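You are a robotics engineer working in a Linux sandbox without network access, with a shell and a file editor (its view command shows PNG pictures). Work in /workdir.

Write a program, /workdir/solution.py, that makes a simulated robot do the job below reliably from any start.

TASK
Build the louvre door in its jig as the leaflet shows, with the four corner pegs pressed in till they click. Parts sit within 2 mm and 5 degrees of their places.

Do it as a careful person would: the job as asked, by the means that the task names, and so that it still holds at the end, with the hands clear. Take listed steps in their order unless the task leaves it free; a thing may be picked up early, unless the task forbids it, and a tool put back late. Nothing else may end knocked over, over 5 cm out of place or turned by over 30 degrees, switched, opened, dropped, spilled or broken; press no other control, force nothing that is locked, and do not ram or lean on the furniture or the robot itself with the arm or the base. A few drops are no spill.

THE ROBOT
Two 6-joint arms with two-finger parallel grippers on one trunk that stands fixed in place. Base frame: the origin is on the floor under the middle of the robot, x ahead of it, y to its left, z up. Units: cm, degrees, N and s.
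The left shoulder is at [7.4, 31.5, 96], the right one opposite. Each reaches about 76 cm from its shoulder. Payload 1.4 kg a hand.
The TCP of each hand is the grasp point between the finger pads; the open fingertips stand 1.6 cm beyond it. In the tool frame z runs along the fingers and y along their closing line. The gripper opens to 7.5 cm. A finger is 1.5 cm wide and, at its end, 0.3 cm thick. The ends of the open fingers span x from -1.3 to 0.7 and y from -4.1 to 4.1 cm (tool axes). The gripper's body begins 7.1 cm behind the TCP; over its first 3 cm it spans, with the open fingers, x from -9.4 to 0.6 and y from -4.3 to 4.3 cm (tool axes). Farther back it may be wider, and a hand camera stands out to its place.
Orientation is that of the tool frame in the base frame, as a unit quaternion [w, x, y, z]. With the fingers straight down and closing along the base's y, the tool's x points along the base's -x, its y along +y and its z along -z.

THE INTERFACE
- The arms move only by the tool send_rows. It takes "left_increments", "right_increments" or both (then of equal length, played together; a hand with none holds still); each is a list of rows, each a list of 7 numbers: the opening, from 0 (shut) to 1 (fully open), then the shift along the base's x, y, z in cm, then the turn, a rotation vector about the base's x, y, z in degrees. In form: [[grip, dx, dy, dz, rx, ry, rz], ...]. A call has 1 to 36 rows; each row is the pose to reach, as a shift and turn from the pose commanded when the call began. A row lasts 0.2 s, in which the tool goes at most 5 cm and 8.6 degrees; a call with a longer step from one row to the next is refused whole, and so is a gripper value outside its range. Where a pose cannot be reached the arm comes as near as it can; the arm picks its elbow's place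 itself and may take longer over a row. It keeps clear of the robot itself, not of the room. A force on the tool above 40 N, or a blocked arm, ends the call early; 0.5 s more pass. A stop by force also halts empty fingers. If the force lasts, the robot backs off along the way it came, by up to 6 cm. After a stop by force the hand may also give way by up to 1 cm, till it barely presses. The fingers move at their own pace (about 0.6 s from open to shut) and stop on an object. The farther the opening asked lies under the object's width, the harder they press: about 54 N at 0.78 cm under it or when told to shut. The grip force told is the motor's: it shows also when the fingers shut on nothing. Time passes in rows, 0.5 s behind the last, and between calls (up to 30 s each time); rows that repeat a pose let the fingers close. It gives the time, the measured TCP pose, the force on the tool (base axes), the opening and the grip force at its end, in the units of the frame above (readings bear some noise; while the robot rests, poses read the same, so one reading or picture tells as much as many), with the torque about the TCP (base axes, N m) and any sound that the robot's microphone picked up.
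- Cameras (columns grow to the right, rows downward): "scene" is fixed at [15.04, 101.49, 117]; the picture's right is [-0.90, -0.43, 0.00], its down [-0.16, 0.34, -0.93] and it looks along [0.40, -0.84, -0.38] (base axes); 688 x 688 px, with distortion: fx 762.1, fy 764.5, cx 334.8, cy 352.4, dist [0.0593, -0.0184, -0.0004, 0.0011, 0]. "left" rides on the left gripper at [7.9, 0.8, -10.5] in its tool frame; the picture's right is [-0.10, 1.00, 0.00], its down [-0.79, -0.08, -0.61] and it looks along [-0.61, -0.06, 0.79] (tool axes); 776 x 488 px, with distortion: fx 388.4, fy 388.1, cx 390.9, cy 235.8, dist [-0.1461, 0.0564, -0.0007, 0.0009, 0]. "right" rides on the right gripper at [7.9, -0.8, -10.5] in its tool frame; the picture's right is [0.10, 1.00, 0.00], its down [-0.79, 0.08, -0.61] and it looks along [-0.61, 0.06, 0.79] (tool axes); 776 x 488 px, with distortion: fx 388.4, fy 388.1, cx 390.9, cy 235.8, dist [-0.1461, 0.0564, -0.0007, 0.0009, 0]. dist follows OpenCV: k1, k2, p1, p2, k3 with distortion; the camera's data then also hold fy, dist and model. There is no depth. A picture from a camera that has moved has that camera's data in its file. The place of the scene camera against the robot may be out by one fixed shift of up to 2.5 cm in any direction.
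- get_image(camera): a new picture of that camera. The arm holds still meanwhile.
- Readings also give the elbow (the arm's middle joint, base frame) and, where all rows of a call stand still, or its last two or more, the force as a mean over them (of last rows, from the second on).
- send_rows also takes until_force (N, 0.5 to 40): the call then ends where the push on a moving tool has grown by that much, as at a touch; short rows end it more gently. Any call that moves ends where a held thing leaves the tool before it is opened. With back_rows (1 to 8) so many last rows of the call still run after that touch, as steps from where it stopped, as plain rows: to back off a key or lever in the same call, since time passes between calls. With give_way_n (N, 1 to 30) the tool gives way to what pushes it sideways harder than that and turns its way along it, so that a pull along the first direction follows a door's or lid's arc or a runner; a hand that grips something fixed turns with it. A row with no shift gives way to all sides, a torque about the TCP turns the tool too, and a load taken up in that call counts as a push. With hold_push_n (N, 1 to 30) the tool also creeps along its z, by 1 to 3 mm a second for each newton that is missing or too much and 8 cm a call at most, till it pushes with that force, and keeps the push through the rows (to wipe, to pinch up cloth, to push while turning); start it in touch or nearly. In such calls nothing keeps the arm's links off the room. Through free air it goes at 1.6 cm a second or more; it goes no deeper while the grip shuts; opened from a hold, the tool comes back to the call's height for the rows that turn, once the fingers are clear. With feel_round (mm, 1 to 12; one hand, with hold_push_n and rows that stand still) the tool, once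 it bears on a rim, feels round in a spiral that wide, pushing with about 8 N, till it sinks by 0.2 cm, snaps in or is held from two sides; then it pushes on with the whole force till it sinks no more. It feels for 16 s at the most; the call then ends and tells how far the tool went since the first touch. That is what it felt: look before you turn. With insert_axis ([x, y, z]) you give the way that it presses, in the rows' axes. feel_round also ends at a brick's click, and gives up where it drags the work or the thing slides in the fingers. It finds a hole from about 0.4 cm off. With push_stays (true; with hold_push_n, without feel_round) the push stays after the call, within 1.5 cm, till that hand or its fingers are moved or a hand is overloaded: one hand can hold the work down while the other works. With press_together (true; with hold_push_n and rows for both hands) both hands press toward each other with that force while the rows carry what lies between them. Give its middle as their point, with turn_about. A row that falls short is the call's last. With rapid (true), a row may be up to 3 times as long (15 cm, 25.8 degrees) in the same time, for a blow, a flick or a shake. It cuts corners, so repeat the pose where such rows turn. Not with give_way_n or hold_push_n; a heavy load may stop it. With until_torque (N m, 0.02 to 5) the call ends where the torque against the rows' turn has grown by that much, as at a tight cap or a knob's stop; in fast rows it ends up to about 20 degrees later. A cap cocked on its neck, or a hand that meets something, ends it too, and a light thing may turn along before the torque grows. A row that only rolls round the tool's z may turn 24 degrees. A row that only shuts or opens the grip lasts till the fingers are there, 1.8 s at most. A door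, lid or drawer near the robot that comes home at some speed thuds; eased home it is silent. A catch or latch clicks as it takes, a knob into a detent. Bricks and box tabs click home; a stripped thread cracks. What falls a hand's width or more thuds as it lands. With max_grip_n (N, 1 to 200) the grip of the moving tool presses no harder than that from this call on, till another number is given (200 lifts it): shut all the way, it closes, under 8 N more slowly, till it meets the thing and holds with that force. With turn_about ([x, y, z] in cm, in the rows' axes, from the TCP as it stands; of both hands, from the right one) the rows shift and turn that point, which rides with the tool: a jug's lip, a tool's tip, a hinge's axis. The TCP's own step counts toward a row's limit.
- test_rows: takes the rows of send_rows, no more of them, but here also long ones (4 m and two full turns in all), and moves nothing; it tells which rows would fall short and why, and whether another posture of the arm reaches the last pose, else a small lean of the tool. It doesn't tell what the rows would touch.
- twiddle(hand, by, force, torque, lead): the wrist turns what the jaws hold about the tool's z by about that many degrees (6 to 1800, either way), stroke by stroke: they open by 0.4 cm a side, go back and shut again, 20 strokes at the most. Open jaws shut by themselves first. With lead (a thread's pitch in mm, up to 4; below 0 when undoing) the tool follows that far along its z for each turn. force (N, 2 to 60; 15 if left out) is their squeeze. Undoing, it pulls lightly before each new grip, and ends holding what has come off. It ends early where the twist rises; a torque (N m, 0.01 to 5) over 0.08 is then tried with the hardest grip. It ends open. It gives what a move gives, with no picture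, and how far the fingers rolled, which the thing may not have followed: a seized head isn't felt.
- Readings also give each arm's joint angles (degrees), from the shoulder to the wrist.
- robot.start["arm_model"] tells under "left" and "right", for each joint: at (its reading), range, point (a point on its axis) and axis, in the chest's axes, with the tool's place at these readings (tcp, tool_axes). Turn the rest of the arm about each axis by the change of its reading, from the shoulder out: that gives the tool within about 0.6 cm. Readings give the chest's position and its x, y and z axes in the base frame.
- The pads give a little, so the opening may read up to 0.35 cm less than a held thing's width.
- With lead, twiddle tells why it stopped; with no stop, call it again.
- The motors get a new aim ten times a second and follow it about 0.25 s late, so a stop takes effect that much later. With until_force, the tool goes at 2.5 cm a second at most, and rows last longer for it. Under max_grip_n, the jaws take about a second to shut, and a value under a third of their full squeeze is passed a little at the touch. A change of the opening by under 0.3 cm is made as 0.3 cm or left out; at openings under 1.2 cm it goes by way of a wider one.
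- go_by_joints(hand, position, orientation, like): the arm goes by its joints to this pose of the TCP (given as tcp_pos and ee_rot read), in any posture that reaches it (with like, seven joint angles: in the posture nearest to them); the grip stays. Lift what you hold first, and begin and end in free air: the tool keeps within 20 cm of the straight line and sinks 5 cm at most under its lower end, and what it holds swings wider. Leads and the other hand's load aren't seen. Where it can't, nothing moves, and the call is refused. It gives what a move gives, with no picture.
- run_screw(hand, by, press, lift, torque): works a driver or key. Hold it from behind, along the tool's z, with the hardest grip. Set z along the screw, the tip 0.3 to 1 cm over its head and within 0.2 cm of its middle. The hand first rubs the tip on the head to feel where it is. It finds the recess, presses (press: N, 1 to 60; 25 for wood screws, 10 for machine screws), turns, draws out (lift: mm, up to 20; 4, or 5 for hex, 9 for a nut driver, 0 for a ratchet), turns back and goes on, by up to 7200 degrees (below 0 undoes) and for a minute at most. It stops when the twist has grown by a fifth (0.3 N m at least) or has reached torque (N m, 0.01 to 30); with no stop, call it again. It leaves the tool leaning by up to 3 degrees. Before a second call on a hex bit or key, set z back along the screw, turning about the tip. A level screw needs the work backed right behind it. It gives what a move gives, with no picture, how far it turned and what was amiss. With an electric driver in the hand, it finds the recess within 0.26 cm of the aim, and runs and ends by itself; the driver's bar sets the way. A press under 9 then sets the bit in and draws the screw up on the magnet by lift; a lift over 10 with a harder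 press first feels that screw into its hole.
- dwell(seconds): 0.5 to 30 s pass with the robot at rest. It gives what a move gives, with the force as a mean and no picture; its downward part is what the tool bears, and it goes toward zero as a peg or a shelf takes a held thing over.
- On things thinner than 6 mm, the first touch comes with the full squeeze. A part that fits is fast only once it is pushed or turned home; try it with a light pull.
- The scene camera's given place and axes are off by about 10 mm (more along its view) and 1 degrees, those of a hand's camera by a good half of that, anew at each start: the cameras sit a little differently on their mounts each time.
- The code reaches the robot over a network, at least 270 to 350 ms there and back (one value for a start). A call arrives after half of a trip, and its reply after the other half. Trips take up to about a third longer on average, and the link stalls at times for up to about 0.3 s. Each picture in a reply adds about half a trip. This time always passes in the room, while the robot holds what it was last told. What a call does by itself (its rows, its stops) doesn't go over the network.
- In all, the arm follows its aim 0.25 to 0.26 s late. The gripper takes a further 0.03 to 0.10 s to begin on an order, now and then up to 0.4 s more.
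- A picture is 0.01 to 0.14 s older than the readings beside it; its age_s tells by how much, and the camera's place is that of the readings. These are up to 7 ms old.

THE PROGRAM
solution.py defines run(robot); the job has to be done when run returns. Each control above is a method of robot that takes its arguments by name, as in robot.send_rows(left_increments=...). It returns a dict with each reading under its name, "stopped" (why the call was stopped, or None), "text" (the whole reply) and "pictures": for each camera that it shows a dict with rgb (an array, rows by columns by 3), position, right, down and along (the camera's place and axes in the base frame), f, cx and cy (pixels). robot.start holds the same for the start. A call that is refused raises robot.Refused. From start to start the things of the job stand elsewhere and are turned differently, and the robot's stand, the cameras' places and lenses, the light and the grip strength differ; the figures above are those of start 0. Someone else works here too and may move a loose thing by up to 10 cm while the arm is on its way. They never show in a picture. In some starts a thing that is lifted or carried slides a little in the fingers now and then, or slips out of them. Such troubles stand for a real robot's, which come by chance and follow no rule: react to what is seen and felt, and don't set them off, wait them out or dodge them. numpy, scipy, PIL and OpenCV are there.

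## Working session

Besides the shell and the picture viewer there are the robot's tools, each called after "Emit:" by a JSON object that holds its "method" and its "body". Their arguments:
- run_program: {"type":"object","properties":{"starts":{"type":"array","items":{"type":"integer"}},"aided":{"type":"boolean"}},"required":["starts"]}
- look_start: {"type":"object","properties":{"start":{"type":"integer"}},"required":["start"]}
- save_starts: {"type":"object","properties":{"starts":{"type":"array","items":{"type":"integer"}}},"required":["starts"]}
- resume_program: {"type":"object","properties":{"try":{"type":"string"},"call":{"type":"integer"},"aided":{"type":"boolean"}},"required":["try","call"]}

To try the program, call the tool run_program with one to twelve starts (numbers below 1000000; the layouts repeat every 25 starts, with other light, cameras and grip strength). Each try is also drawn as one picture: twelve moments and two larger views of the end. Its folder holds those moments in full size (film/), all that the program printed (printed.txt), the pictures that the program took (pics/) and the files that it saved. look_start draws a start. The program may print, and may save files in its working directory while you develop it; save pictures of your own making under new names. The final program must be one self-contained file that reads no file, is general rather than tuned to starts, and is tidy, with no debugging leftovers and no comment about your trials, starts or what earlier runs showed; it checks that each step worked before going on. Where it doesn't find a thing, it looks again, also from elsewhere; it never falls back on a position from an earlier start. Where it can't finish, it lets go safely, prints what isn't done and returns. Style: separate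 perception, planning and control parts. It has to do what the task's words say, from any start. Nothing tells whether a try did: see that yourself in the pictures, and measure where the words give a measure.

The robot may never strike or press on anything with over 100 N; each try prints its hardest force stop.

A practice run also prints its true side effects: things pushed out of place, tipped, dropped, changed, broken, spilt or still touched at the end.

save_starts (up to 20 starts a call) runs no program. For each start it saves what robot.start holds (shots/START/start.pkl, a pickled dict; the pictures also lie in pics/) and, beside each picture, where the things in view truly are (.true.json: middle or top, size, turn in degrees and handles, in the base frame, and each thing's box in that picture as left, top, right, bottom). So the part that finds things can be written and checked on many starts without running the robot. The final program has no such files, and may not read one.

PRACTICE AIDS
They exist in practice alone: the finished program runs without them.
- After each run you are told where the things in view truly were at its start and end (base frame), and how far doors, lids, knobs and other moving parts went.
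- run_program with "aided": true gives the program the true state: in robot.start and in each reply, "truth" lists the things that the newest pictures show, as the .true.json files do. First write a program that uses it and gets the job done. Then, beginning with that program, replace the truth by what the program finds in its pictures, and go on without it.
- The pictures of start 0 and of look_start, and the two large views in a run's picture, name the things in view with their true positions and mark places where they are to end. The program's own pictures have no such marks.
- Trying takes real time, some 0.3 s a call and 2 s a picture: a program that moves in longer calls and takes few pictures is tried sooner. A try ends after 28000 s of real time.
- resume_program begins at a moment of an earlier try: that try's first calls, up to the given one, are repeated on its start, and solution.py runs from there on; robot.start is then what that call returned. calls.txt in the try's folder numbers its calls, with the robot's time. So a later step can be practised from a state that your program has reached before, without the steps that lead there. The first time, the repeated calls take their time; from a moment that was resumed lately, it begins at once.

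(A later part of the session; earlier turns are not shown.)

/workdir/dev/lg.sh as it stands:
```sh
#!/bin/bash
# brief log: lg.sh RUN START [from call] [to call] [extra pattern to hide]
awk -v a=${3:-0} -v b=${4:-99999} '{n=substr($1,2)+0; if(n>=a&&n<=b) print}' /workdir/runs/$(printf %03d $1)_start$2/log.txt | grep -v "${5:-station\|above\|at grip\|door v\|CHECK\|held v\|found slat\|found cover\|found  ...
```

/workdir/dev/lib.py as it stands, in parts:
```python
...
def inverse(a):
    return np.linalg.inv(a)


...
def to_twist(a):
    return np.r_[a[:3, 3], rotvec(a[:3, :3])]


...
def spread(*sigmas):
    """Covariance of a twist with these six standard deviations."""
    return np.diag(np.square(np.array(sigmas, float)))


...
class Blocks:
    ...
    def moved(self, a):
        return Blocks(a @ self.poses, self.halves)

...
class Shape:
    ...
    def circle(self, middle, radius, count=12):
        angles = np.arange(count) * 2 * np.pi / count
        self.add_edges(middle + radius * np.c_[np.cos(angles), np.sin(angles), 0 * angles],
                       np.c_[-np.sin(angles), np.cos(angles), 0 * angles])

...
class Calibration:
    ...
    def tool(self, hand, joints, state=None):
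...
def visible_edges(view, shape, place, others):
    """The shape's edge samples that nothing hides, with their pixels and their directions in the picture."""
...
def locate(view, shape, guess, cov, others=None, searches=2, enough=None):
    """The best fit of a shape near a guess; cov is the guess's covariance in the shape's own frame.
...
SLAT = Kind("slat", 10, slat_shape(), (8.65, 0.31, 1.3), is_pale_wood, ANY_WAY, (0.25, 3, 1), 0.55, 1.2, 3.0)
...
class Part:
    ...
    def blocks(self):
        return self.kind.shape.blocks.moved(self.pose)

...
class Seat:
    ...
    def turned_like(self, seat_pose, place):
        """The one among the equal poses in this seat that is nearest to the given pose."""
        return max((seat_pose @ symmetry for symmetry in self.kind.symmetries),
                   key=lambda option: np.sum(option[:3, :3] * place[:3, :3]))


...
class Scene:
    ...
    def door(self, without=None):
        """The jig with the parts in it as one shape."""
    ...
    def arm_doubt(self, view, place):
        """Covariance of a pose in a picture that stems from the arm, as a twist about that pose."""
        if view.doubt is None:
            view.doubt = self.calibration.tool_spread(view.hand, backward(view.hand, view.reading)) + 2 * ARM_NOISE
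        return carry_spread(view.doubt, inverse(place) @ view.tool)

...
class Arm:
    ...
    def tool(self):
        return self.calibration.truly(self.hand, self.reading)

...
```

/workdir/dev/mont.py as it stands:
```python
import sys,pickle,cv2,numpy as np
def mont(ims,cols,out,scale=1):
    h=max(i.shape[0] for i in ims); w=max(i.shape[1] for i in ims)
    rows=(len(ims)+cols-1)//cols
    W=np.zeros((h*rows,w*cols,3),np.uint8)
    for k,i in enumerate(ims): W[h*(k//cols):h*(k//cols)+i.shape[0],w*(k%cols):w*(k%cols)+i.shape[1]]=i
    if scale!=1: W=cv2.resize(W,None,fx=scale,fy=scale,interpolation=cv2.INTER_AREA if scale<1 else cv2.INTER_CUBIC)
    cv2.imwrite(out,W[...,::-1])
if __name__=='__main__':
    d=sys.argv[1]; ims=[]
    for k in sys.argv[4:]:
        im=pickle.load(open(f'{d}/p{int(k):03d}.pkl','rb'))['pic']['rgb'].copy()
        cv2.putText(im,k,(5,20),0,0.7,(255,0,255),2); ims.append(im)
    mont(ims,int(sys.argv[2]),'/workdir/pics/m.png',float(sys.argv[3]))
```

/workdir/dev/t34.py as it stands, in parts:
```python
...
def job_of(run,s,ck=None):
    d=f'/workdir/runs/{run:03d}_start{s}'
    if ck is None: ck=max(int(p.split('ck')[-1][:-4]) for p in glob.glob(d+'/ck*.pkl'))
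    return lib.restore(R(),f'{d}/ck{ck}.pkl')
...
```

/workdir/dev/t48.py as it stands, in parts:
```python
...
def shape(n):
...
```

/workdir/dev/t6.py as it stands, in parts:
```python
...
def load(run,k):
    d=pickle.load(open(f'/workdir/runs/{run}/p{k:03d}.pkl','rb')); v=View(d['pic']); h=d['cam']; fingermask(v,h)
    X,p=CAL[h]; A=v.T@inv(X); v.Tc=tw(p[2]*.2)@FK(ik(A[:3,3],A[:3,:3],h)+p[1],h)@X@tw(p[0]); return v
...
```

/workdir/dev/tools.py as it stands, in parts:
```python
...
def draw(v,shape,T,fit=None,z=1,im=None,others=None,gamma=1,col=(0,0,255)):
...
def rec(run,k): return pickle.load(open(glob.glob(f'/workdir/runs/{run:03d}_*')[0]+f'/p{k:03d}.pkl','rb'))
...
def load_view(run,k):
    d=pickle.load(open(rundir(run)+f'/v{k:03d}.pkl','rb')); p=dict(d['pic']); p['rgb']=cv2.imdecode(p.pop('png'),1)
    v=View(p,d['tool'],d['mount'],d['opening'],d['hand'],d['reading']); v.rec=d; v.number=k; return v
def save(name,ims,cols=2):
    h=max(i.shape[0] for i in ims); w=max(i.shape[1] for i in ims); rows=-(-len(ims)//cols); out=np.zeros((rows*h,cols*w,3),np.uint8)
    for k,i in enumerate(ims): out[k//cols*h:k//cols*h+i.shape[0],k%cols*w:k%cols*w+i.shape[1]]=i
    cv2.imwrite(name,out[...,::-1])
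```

```bash
cd /workdir && dev/lg.sh 34 84 560 660 'XXXX' | cut -c1-130
```

```text
[560] NOTE 560 heard snap
[560] press 14.7 [-0.01 -0.2 -1.13] [-0.4, 0.2, 13.8]
[563] door v121 n=400 s=0.74 [ 0.03 0.01 0.09 0.09 -0.01 -0.1 ]
[563] RESULT near right peg v121 (27, 0.77, ([ 1.73, -0.02, -0.04, 0.06, 0.17, 0.02]), (-0.33))
[563] CHECKPOINT
[563] == slat 1 left cost 0.3 to seat [27. 29.83 76.41] roll 0 held [-3. -0. 1.5] [-1. 0. -0.09]
[566] either 132 0.87 131 0.86 gain -2 [-0.01 -0.04 0.01 -0.08 -0.01 0.11]
[566] part v122 132 0.87 [-0.01 -0.04 0.01 -0.09 -0.01 0.11]
[568] at grip [ 0.05 0.15 -0.06 -0.2 -0.06 0.18]
[575] either 57 0.81 56 0.79 gain -2 [-0.07 0.02 0.13 -0.18 -1.06 0.11]
[575] held v124 n=57 s=0.81 [-0.06 0.02 0.04 -0.14 -0.6 0.1 ] 
[575] door v124 n=105 s=0.95 [ 0.07 0.04 -0.02 -0.16 0.08 -0.15]
[578] above [-0.15 0.01 3.92 -0.2 4.01 -0.09]
[579] station [-0.27 0.15 2.67 -0.12 3.88 0.04]
[580] station [-0.18 -0.04 2.67 -0.19 5.15 0.24]
[581] station [ 0.05 -0.29 2.07 -0.4 0.87 0.42]
[582] station [-0.14 -0.24 1.55 -0.28 0.27 0.49]
[583] station [ 0.03 -0.4 0.5 -0.31 -0.03 0.82]
[590] either 50 0.75 53 0.77 gain 4 [ 0.06 -0.03 -0.4 -0.16 0.31 -0.28]
[590] held v127 n=50 s=0.75 [ 0.03 -0.02 -0.05 -0.27 0.13 -0.25] 
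[590] door v127 n=94 s=0.95 [ 0.01 0.03 -0.02 -0.06 -0.03 -0.05]
[593] above [-0.2 0.08 3.91 0.09 3.9 -0.16]
[594] station [-0.14 0.02 2.79 -0.17 3.88 0.07]
[595] station [-0.02 -0.13 2.8 -0.36 4.57 -0.07]
[596] station [ 0.34 -0.04 1.74 -0.29 0.14 -0.18]
[597] station [ 0.02 -0.03 1.06 -0.37 -0.13 -0.17]
[598] station [ 0. -0.26 0.51 0.06 -0.39 -0.07]
[606] either 48 0.71 60 0.91 gain 20 [ 0.15 -0. 0.02 0.03 -5.66 0.11]
[606] held v130 n=60 s=0.91 [ 0.15 -0. 0.02 0.03 -5.66 0.11] SLID
[616] laid v131 (114, 0.87, ([ 0.17, 0.13, -0. , 0.43, -0.06, 0.05]))
[616] found slat [26.93 29.98 76.42] yaw 89 tilt 1 share 0.86
[616] TROUBLE the slat 1 does not go in
[616] == slat 1 left cost 0.3 to seat [26.93 29.98 76.42] roll 0 held [-3. 0. 1.5] [-1. 0. -0.09]
[618] either 132 0.86 132 0.86 gain 0 [ 0.05 -0.04 -0.02 0.17 -0.04 -0.07]
[618] part v132 132 0.86 [ 0.05 -0.04 -0.02 0.17 -0.04 -0.08]
[620] at grip [ 0.07 -0.08 -0.06 0.39 0.08 0.06]
[627] either 58 0.83 57 0.80 gain -2 [-0.05 0.01 -0.03 -0.25 0.48 0.05]
[627] held v134 n=58 s=0.83 [-0.16 0.02 0.01 -0.16 -0.12 0.1 ] 
[627] door v134 n=105 s=0.96 [-0.03 0.01 0.01 -0.01 -0.1 0.05]
[628] above [-0.27 0.03 3.97 0.5 4.45 -0.2 ]
[629] station [-0.31 0.1 2.67 0.59 4. -0.17]
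[630] station [-0.22 -0.01 2.66 0.06 4.97 -0.16]
[631] station [ 0.04 -0.23 2.05 0.33 1.18 0.17]
[632] station [-0.08 -0.27 1.46 0.33 0.48 0.22]
[633] station [-0.04 -0.36 0.49 0.6 -0.18 0.45]
[640] either 53 0.75 56 0.78 gain 4 [-0.28 -0.01 -0.08 -0.07 -3.3 -0.18]
[640] held v137 n=53 s=0.75 [-0.25 -0.01 0.02 -0.14 -0.75 -0.27] 
[640] door v137 n=104 s=0.95 [ 0.02 0.06 -0. -0.01 0.01 0.01]
[643] above [-0.33 -0.06 3.98 -0.1 3.87 -0.09]
[644] station [-0.1 0.11 2.69 -0.11 3.61 0.16]
[645] station [ 0.15 0.01 2.71 -0.13 4.36 -0.13]
[646] station [ 0.34 -0.12 1.69 -0.18 0.12 -0.1 ]
[647] station [ 0.01 -0.12 1.08 -0.16 -0.03 -0.15]
[648] station [-0.06 -0.58 0.36 -0.58 -0.26 -0.41]
[652] door v138 n=120 s=0.55 [ 0.01 -0.03 -0. 0.04 0.07 0.02]
[652] RESULT slat 1 v138 None
[654] door v139 n=298 s=0.72 [-0.04 -0.15 0.01 0.06 0.05 0.31]
[654] RESULT slat 1 v139 None
[656] door v140 n=313 s=0.78 [ 0.05 -0.04 -0.02 -0.11 0.17 0.06]
[656] RESULT slat 1 v140 None
[658] door v141 n=288 s=0.71 [ 0.04 -0.05 0.02 0.08 -0.18 -0.12]
[658] RESULT slat 1 v141 None
[658] LOST a slat was lost [50.04 3.05 78.25]
```

```bash
cd /workdir && cat dev/t46.py; cat dev/t34.py; cat dev/t44.py
```

```text
from t34 import *
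# run:start:view:x:y:z  -> picture with the expected place marked
ims=[]
for a in sys.argv[1:]:
    r,s,k,*p=a.split(':'); v=load_view((int(r),int(s)),int(k)); i=v.rgb.copy(); cv2.putText(i,':'.join((r,s,k)),(5,480),0,.7,(255,0,255),2)
    if p: cv2.circle(i,tuple(v.pixels(np.array(p,float)).round().astype(int)),3,(0,255,255),-1)
    ims.append(i[:, 90:690])
save('/tmp/a.png',ims,3)
from tools import *
import lib
exec(open('/workdir/dev/hooks.py').read().split("VIEWS=[0]")[0],lib.__dict__)
src=open('/workdir/dev/hooks.py').read(); exec('KINDS='+src.split('KINDS=')[1],lib.__dict__)
class R: pass
def job_of(run,s,ck=None):
    d=f'/workdir/runs/{run:03d}_start{s}'
    if ck is None: ck=max(int(p.split('ck')[-1][:-4]) for p in glob.glob(d+'/ck*.pkl'))
    return lib.restore(R(),f'{d}/ck{ck}.pkl')
def show(p): return p and f"{p.hand} {p.cost:.1f} {not p.seat and p.target[:2,3]} roll {p.roll} {p.held[:3,3]} {p.held[:3,0]}"
if __name__=='__main__':
  for s in (45,46,38):
    j=job_of(22,s); sc=j.scene
    for seat in sc.seats[:4]:
        if seat.taken is not None: seat.note(seat.taken)
    print(s,'jig',sc.jig[:3,3],heading(sc.jig))
    for seat in sc.steps[2]: seat.taken=None
    for p in sc.known(PEG):
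        print('  peg',p.pose[:3,3],p.pose[:3,0],round(p.share,2))
        for seat in sc.steps[2]:
            print('     ',seat.name,show(plan_to_seat(sc,p,seat)),'|',show(plan_to_rest(sc,p,seat)))
from t34 import *
ims=[]
for a in sys.argv[1:]:
    r,s,k=map(int,a.split(':')); run=(r,s)
    v=load_view(run,k); w=load_view(run,k-1); u=v.in_common(w); held=v.rec['load']
    f=locate(u,SLAT.shape,v.tool@held,carry_spread(spread(.5,.04,.5,.7,7,.7),inverse(held)@shift(z=1.)))
    print(k,f.count,round(f.share,2),to_twist(inverse(held)@inverse(v.tool)@f.pose))
    g=np.sqrt(u.slope_x**2+u.slope_y**2).max(2); g=cv2.resize(np.dstack([np.clip(g*8,0,255).astype(np.uint8)]*3),None,fx=3,fy=3)
    c=(slice(0,480),slice(1000,1300))
    ims+=[draw(w,SLAT.shape,w.tool@held,None,z=3)[c],draw(v,SLAT.shape,f.pose,f,z=3)[c],g[c]]
save('/tmp/a.png',ims,6)
```

```bash
cd /workdir/dev && python3 t46.py 34:84:124 34:84:125 34:84:127 34:84:128 34:84:135 34:84:138
```

```text
(no output)
```

View /tmp/a.png

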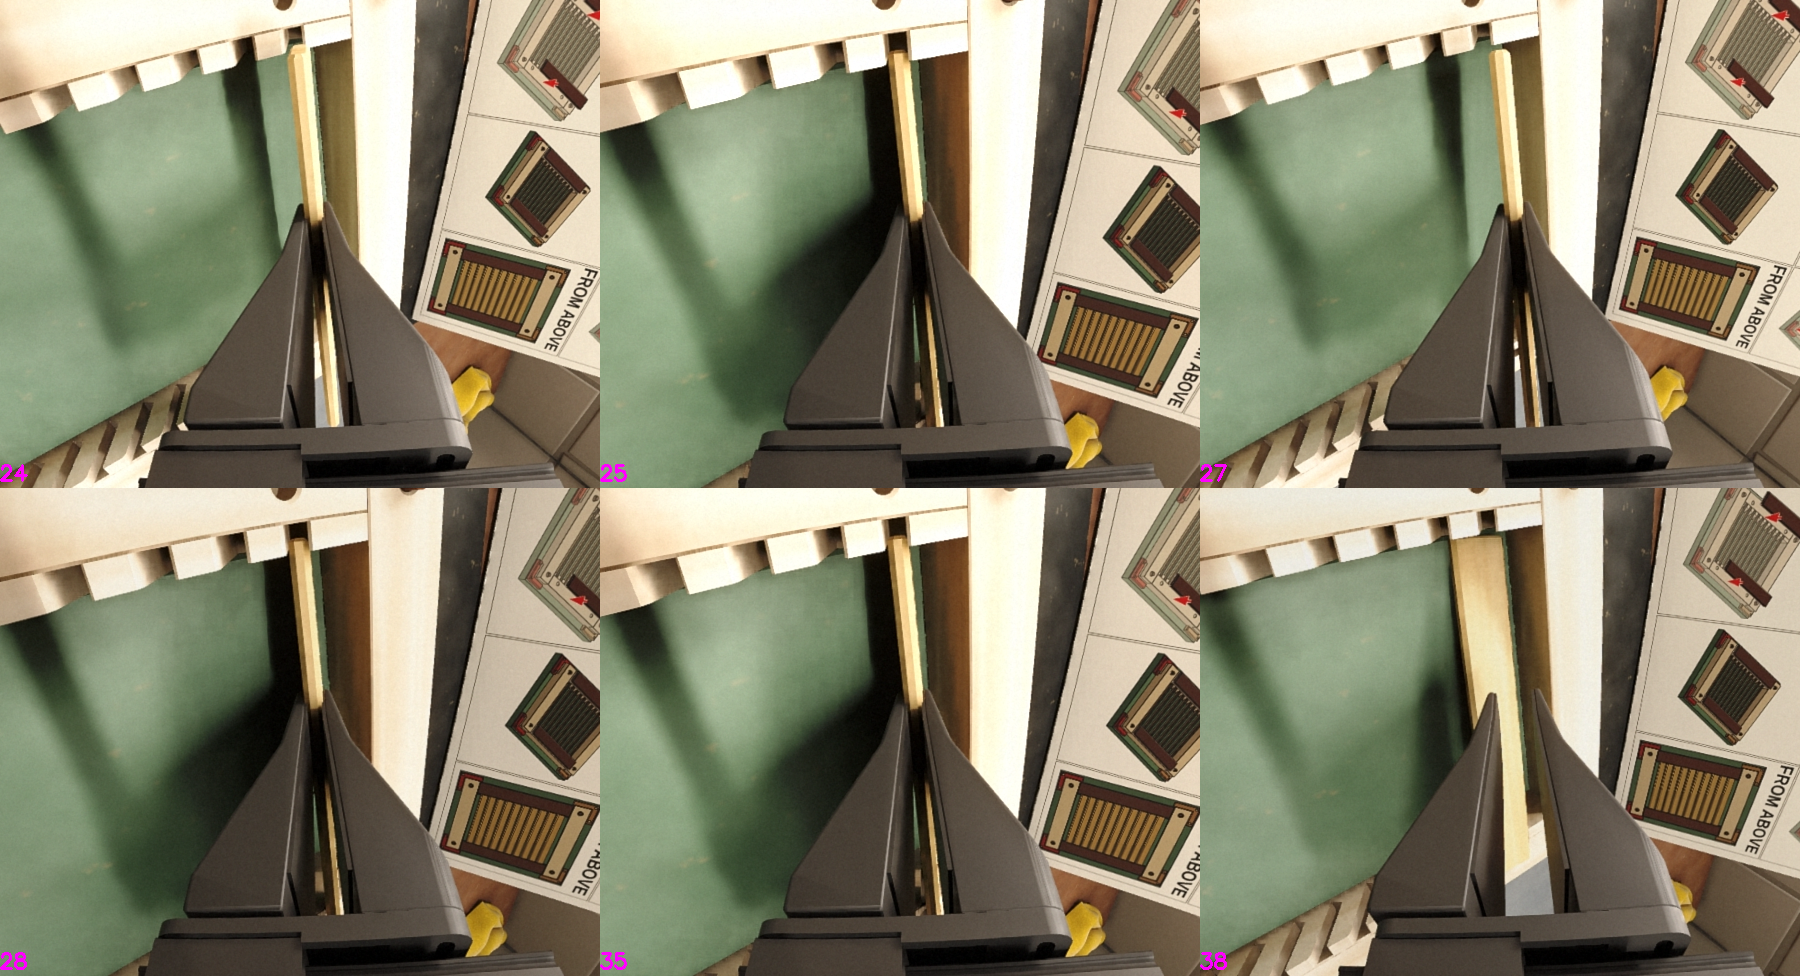

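```bash
cd /workdir/dev && cat tools.py && cat > t53.py <<'EOF'
from t34 import *
# run:start:ck  views...  : door fit + held model, zoomed on the visible end
r,s,ck=map(int,sys.argv[1].split(':')); j=job_of(r,s,ck); sc=j.scene
ims=[]
for k in map(int,sys.argv[2:]):
    v=load_view((r,s),k); held=v.rec['load']; sc.calibration.state,sc.calibration.cov=v.rec['cal']
    hid=SLAT.shape.blocks.moved(v.tool@held) if held is not None else None
    f=locate(v,sc.door(),sc.jig,sc.arm_doubt(v,sc.jig)+spread(.3,.3,.3,.5,.5,.5),hid,enough=.8)
    print(k,f.count,round(f.share,2),'jig shift in jig frame',to_twist(inverse(sc.jig)@f.pose))
    if held is not None:
        p=inverse(f.pose)@v.tool@held
        seat=min(sc.steps[3],key=lambda q:abs((inverse(q.pose)@p)[1,3])); print('   ',seat.name,to_twist(inverse(seat.pose)@seat.turned_like(p,seat.pose)))
    i=draw(v,sc.door(),f.pose,f,z=4)
    if held is not None:
        _,pts,px,al=visible_edges(v,SLAT.shape,v.tool@held,None)
        for q in px: cv2.circle(i,tuple(((q+.5)*4).round().astype(int)),2,(0,0,255),-1)
    ims.append(i[0:520,1250:1850])
save('/tmp/a.png',ims,3)
EOF
python3 t53.py 34:84:563 124 125 127 128 134 135
```

```text
import sys,pickle,glob,json,time
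sys.path.insert(0,'/workdir/dev')
from lib import *
import lib
from mont import mont
np.set_printoptions(precision=2,suppress=True,linewidth=200)
def q2R(q): return Rotation.from_quat([q[1],q[2],q[3],q[0]]).as_matrix()
def start(s): return pickle.load(open(f'/workdir/shots/{s}/start.pkl','rb'))
def given_mount(st,h): return inverse(pose(st[h+'_tcp_pos'],q2R(st[h+'_ee_rot'])))@picture_pose(st['pictures'][h])
def draw(v,shape,T,fit=None,z=1,im=None,others=None,gamma=1,col=(0,0,255)):
    if im is None:
        im=v.rgb if gamma==1 else (255*(v.rgb/255.)**gamma).astype(np.uint8)
        im=cv2.resize(im,None,fx=z,fy=z,interpolation=cv2.INTER_CUBIC)
    seen,pts,px,al=visible_edges(v,shape,T,others)
    hit=dict(zip(fit.seen,fit.hits)) if fit is not None else None
    for i,p,t,fr in zip(seen,(px+.5)*z-.5,al*max(2,z),v.free[v.indices(px)]):
        if not fr: continue
        c=col if hit is None or hit.get(i,False) else (255,0,255)
        cv2.line(im,tuple(((p-t)*16).astype(int)),tuple(((p+t)*16).astype(int)),c,1,cv2.LINE_AA,4)
    return im
def fit_params(items,P,keys,reach=3,iters=6,verbose=True):
    """items: dicts with view, build(P), pose, guess, cov, others."""
    for it in range(iters):
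        H=np.eye(len(keys))*2.;b=np.zeros(len(keys))
        for d in items:
            v=d['view'];S=d['build'](P)
            f=refine_pose(v,S,d['pose'],d['guess'],d['cov'],d.get('others'),(reach,)); d['pose']=T=f.pose; d['fit']=f
            seen,pts,px,al=visible_edges(v,S,T,d.get('others')); k=v.free[v.indices(px)]; seen,pts,px,al=seen[k],pts[k],px[k],al[k]
            if len(seen)<6: continue
            n,off,st=edge_peaks(v,px,al,reach); ap=np.sqrt(st)*np.exp(-.5*(off/(reach*.5))**2); j=ap.argmax(1); r=np.arange(len(j)); e=off[r,j]
            w=(ap[r,j]>1e-3)/(1+(e/(reach/3))**2)**2
            eye=(inverse(T)@v.camera)[:3,3]
            Jp=np.stack([((v.pixels(apply(T@from_twist(s),pts))-px)*n).sum(1) for s in np.eye(6)*.01],1)/.01
            Jm=np.stack([((v.pixels(apply(T,d['build']({**P,k:P[k]+.01}).edges(eye)[0][seen]))-px)*n).sum(1) for k in keys],1)/.01
            K0=np.linalg.inv(d['cov']); A=Jp.T@(Jp*w[:,None])+K0; B=Jp.T@(Jm*w[:,None]); K=np.linalg.solve(A,B)
            H+=Jm.T@(Jm*w[:,None])-B.T@K; b+=Jm.T@(w*e)-K.T@(Jp.T@(w*e)-K0@to_twist(inverse(d['guess'])@T))
        for k,x in zip(keys,np.linalg.solve(H,b)): P[k]+=float(x)
    if verbose: print({k:round(P[k],3) for k in keys},'share',np.mean([d['fit'].share for d in items]).round(2))

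def fit_groups(groups,P,keys,reach=3,iters=6,prior=2.):
    """groups: dicts with pose, guess, cov, looks=[(view, build, others)]"""
    n=len(keys)
    for it in range(iters):
        H=np.eye(n)*prior;b=np.zeros(n);back=[];res=[]
        for g in groups:
            T=g['pose'];K0=np.linalg.inv(g['cov']);A=K0.copy();B=np.zeros((6,n));a=-K0@to_twist(inverse(g['guess'])@T)
            for v,build,others in g['looks']:
                S=build(P); seen,pts,px,al=visible_edges(v,S,T,others); k=v.free[v.indices(px)]; seen,pts,px,al=seen[k],pts[k],px[k],al[k]
                if len(seen)<6: continue
                nn,off,st=edge_peaks(v,px,al,reach); ap=np.sqrt(st)*np.exp(-.5*(off/(reach*.5))**2); j=ap.argmax(1); r=np.arange(len(j)); e=off[r,j]
                ok=ap[r,j]>1e-3; w=ok/(1+(e/(reach/3))**2)**2; res.append(np.where(ok,e,9))
                eye=(inverse(T)@v.camera)[:3,3]
                Jp=np.stack([((v.pixels(apply(T@from_twist(s),pts))-px)*nn).sum(1) for s in np.eye(6)*.01],1)/.01
                Jm=np.stack([((v.pixels(apply(T,build({**P,k:P[k]+.01}).edges(eye)[0][seen]))-px)*nn).sum(1) for k in keys],1)/.01 if n else np.zeros((len(e),0))
                A+=Jp.T@(Jp*w[:,None]);B+=Jp.T@(Jm*w[:,None]);a+=Jp.T@(w*e);H+=Jm.T@(Jm*w[:,None]);b+=Jm.T@(w*e)
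            K=np.linalg.solve(A,B);H-=B.T@K;b-=K.T@a;back.append((np.linalg.solve(A,a),K))
        d=np.linalg.solve(H,b)
        for k,x in zip(keys,d): P[k]+=float(x)
        for g,(x,K) in zip(groups,back): g['pose']=g['pose']@from_twist(x-K@d)
    e=np.concatenate(res); sd=np.sqrt(np.diag(np.linalg.inv(H)))
    print(' '.join(f'{k}={P[k]:.3f}({s:.2f})' for k,s in zip(keys,sd)),'share',np.mean(np.abs(e)<1.3).round(2),'rms',np.sqrt(np.mean(e[np.abs(e)<1.3]**2)).round(2))
def rec(run,k): return pickle.load(open(glob.glob(f'/workdir/runs/{run:03d}_*')[0]+f'/p{k:03d}.pkl','rb'))
def read_tool(r):
    h=r['cam']; return pose(r['read'][h+'_tcp_pos'],q2R(r['read'][h+'_ee_rot']))
def true_mount(s,h):
    st=start(s); X=given_mount(st,h); c=carry_spread(spread(.3,.3,.8,.35,.35,.35),X)
    f=locate(View(st['pictures'][h],np.eye(4),X),finger_shape(h,st[h+'_gripper_width']),np.eye(4),c,searches=4)
    return inverse(f.pose)@X
def run_views(run,s,ks):
    M={h:true_mount(s,h) for h in HANDS}; out={}
    for k in ks:
        r=rec(run,k); h=r['cam']; out[k]=View(r['pic'],picture_pose(r['pic'])@inverse(given_mount(start(s),h)),M[h],r['read'][h+'_gripper_width'])
    return out
def truth(s):
    th={}
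    for c in ['scene','right','left']:
        for t in json.load(open(f'/workdir/shots/{s}/pics/000_{c}.true.json'))['things']: th[(t['name'],tuple(t['centre']))]=t
    return [t for k,t in sorted(th.items())]
def true_pose(t): return pose((*t['centre'][:2],t['foot_top_z'][0]),rot(z=t['yaw']+(90 if t['size'][1]>t['size'][0] else 0)))
def crop(v,box,z,gamma=1):
    x0,y0,x1,y1=box; return cv2.resize((255*(v.rgb[y0:y1,x0:x1]/255.)**gamma).astype(np.uint8),None,fx=z,fy=z,interpolation=cv2.INTER_CUBIC)
def rundir(run): return glob.glob(f"/workdir/runs/{run:03d}_*")[0] if isinstance(run,int) else f"/workdir/runs/{run[0]:03d}_start{run[1]}"
def load_view(run,k):
    d=pickle.load(open(rundir(run)+f'/v{k:03d}.pkl','rb')); p=dict(d['pic']); p['rgb']=cv2.imdecode(p.pop('png'),1)
    v=View(p,d['tool'],d['mount'],d['opening'],d['hand'],d['reading']); v.rec=d; v.number=k; return v
def save(name,ims,cols=2):
    h=max(i.shape[0] for i in ims); w=max(i.shape[1] for i in ims); rows=-(-len(ims)//cols); out=np.zeros((rows*h,cols*w,3),np.uint8)
    for k,i in enumerate(ims): out[k//cols*h:k//cols*h+i.shape[0],k%cols*w:k%cols*w+i.shape[1]]=i
    cv2.imwrite(name,out[...,::-1])
124 106 0.96 jig shift in jig frame [-0.05 -0.05 -0.02  0.04  0.18 -0.16]
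    slat 1 [-0.11 -0.24  4.85  0.46  3.87 -0.27]
125 57 0.92 jig shift in jig frame [ 0.16  0.15 -0.16  0.17 -0.15  0.24]
    slat 1 [-0.31 -0.17  0.76  0.05  0.32  0.69]
127 95 0.96 jig shift in jig frame [-0.02  0.   -0.03  0.09  0.08 -0.03]
    slat 1 [-0.2  -0.66  5.1  -0.34  4.07  0.03]
128 59 0.92 jig shift in jig frame [ 0.16  0.13 -0.17  0.21 -0.18  0.31]
    slat 1 [-0.27 -0.06  0.77  0.39 -0.07 -0.12]
134 108 0.98 jig shift in jig frame [ 0.    0.03 -0.    0.09  0.03  0.1 ]
    slat 1 [-0.2  -0.04  4.73  0.82  3.93 -0.46]
135 56 0.9 jig shift in jig frame [ 0.18  0.13 -0.16  0.17 -0.15  0.23]
    slat 1 [-0.3  -0.17  0.78  0.87 -0.    0.56]
```

View /tmp/a.png

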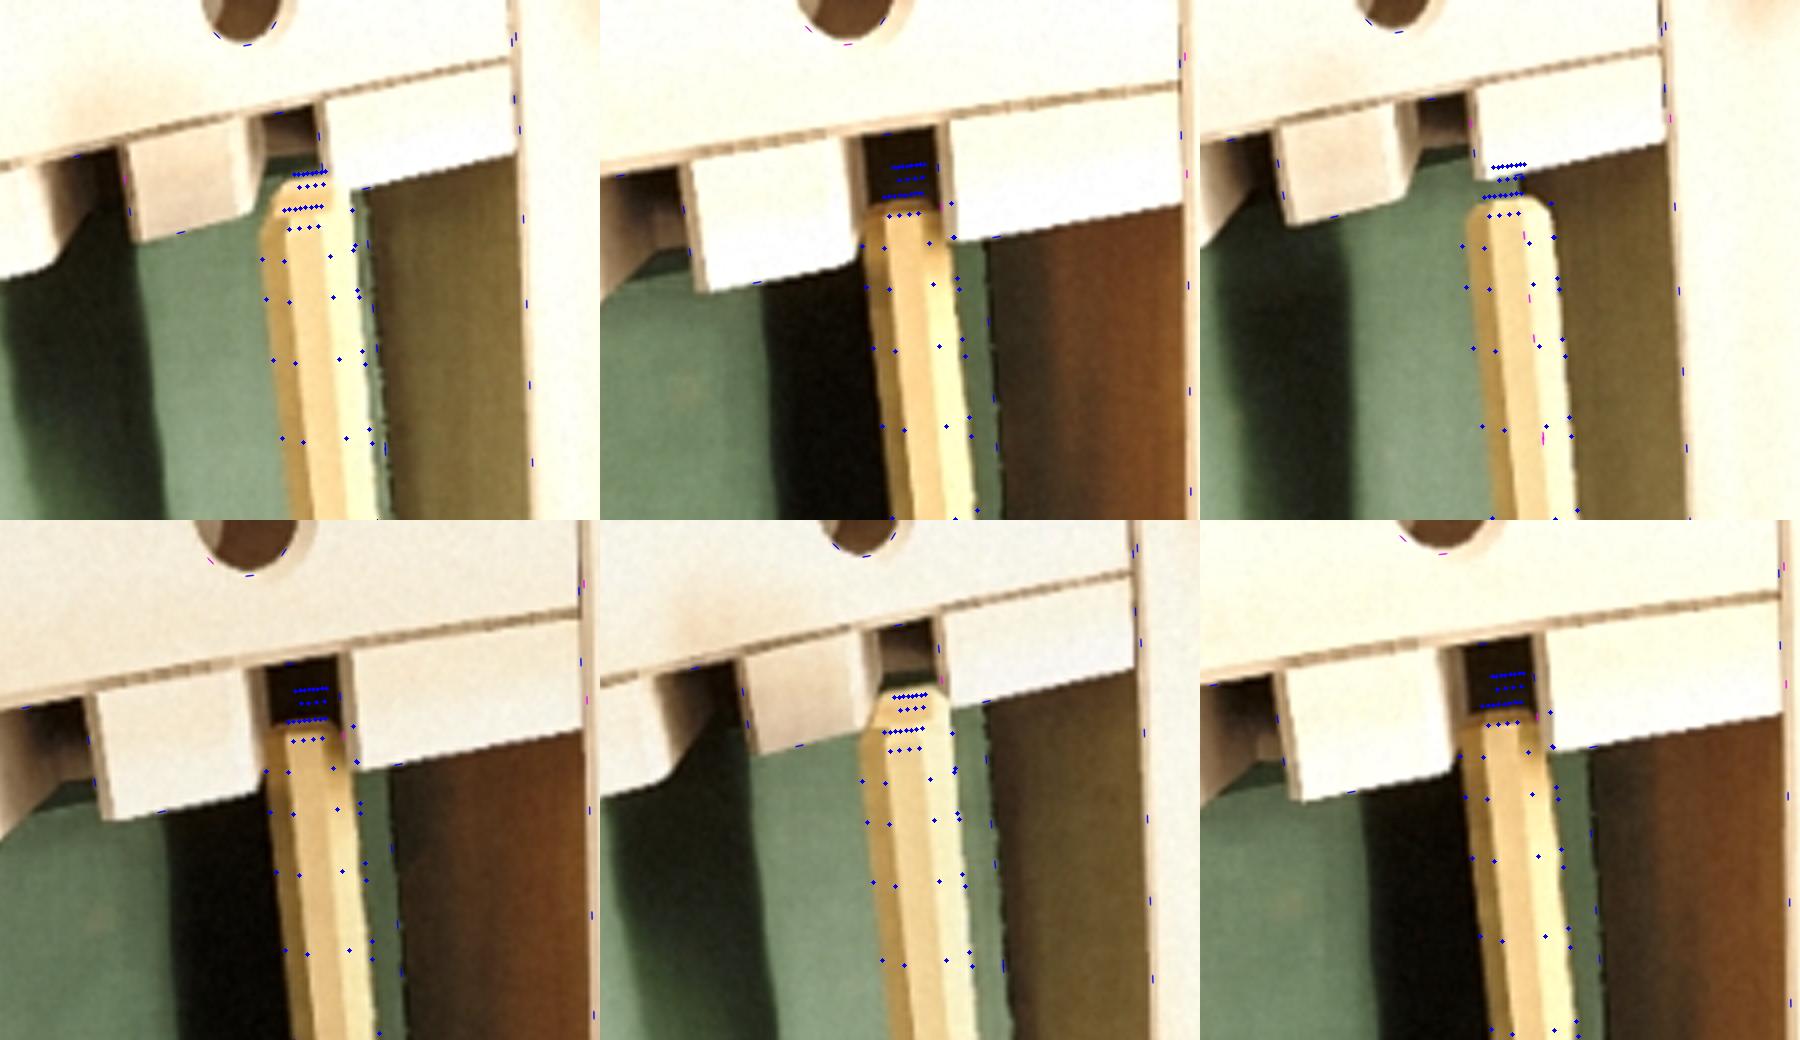

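```bash
cd /workdir && cat > /tmp/probe.py <<'EOF'
def true_of(arm,name,near):
    r=arm.robot.get_image(camera='scene')
    ts=[t for t in r['truth'] if name in t['name']]
    if not ts: return None
    t=min(ts,key=lambda t:np.linalg.norm(np.array(t['centre'])-near)); return t
EOF
python3 - <<'EOF'
import json
t=json.load(open('/workdir/shots/9/pics/000_scene.true.json'))
print(t.keys()); 
for x in t['things']:
    if 'slat' in x['name'] or 'stile' in x['name']: print(x)
EOF
```

```text
dict_keys(['time_s', 'things'])
{'name': 'left slotted stile', 'centre': [42.5, -15.5, 76.3], 'size': [3.6, 29.0, 2.8], 'yaw': -90.0, 'tilt': 0, 'foot_top_z': [74.9, 77.7], 'box': [288, 233, 458, 279]}
{'name': 'right slotted stile', 'centre': [42.5, -21.9, 76.3], 'size': [3.6, 29.0, 2.8], 'yaw': -90.0, 'tilt': 0, 'foot_top_z': [74.9, 77.7], 'box': [301, 223, 466, 264]}
{'name': 'louvre slat', 'centre': [26.3, 29.9, 76.4], 'size': [17.3, 0.6, 2.6], 'yaw': -90.0, 'tilt': 0, 'foot_top_z': [75.1, 77.7], 'box': [365, 383, 414, 494]}
{'name': 'louvre slat', 'centre': [29.4, 29.9, 76.4], 'size': [17.3, 0.6, 2.6], 'yaw': -90.0, 'tilt': 0, 'foot_top_z': [75.1, 77.7], 'box': [337, 379, 389, 487]}
{'name': 'louvre slat', 'centre': [32.5, 29.9, 76.4], 'size': [17.3, 0.6, 2.6], 'yaw': -90.0, 'tilt': 0, 'foot_top_z': [75.1, 77.7], 'box': [310, 374, 365, 478]}
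{'name': 'louvre slat', 'centre': [35.6, 29.8, 76.4], 'size': [17.3, 0.6, 2.6], 'yaw': -90.0, 'tilt': 0, 'foot_top_z': [75.1, 77.7], 'box': [282, 368, 341, 471]}
{'name': 'louvre slat', 'centre': [38.7, 29.8, 76.4], 'size': [17.3, 0.6, 2.6], 'yaw': -90.0, 'tilt': 0, 'foot_top_z': [75.1, 77.7], 'box': [255, 363, 318, 464]}
{'name': 'louvre slat', 'centre': [41.8, 29.8, 76.4], 'size': [17.3, 0.6, 2.6], 'yaw': -90.0, 'tilt': 0, 'foot_top_z': [75.1, 77.7], 'box': [229, 358, 295, 458]}
{'name': 'louvre slat', 'centre': [44.9, 29.8, 76.4], 'size': [17.3, 0.6, 2.6], 'yaw': -90.0, 'tilt': 0, 'foot_top_z': [75.1, 77.7], 'box': [204, 354, 273, 451]}
{'name': 'louvre slat', 'centre': [48.0, 29.8, 76.4], 'size': [17.3, 0.6, 2.6], 'yaw': -90.0, 'tilt': 0, 'foot_top_z': [75.1, 77.7], 'box': [178, 349, 251, 444]}
{'name': 'louvre slat', 'centre': [51.1, 29.7, 76.4], 'size': [17.3, 0.6, 2.6], 'yaw': -90.0, 'tilt': 0, 'foot_top_z': [75.1, 77.7], 'box': [154, 344, 230, 438]}
```

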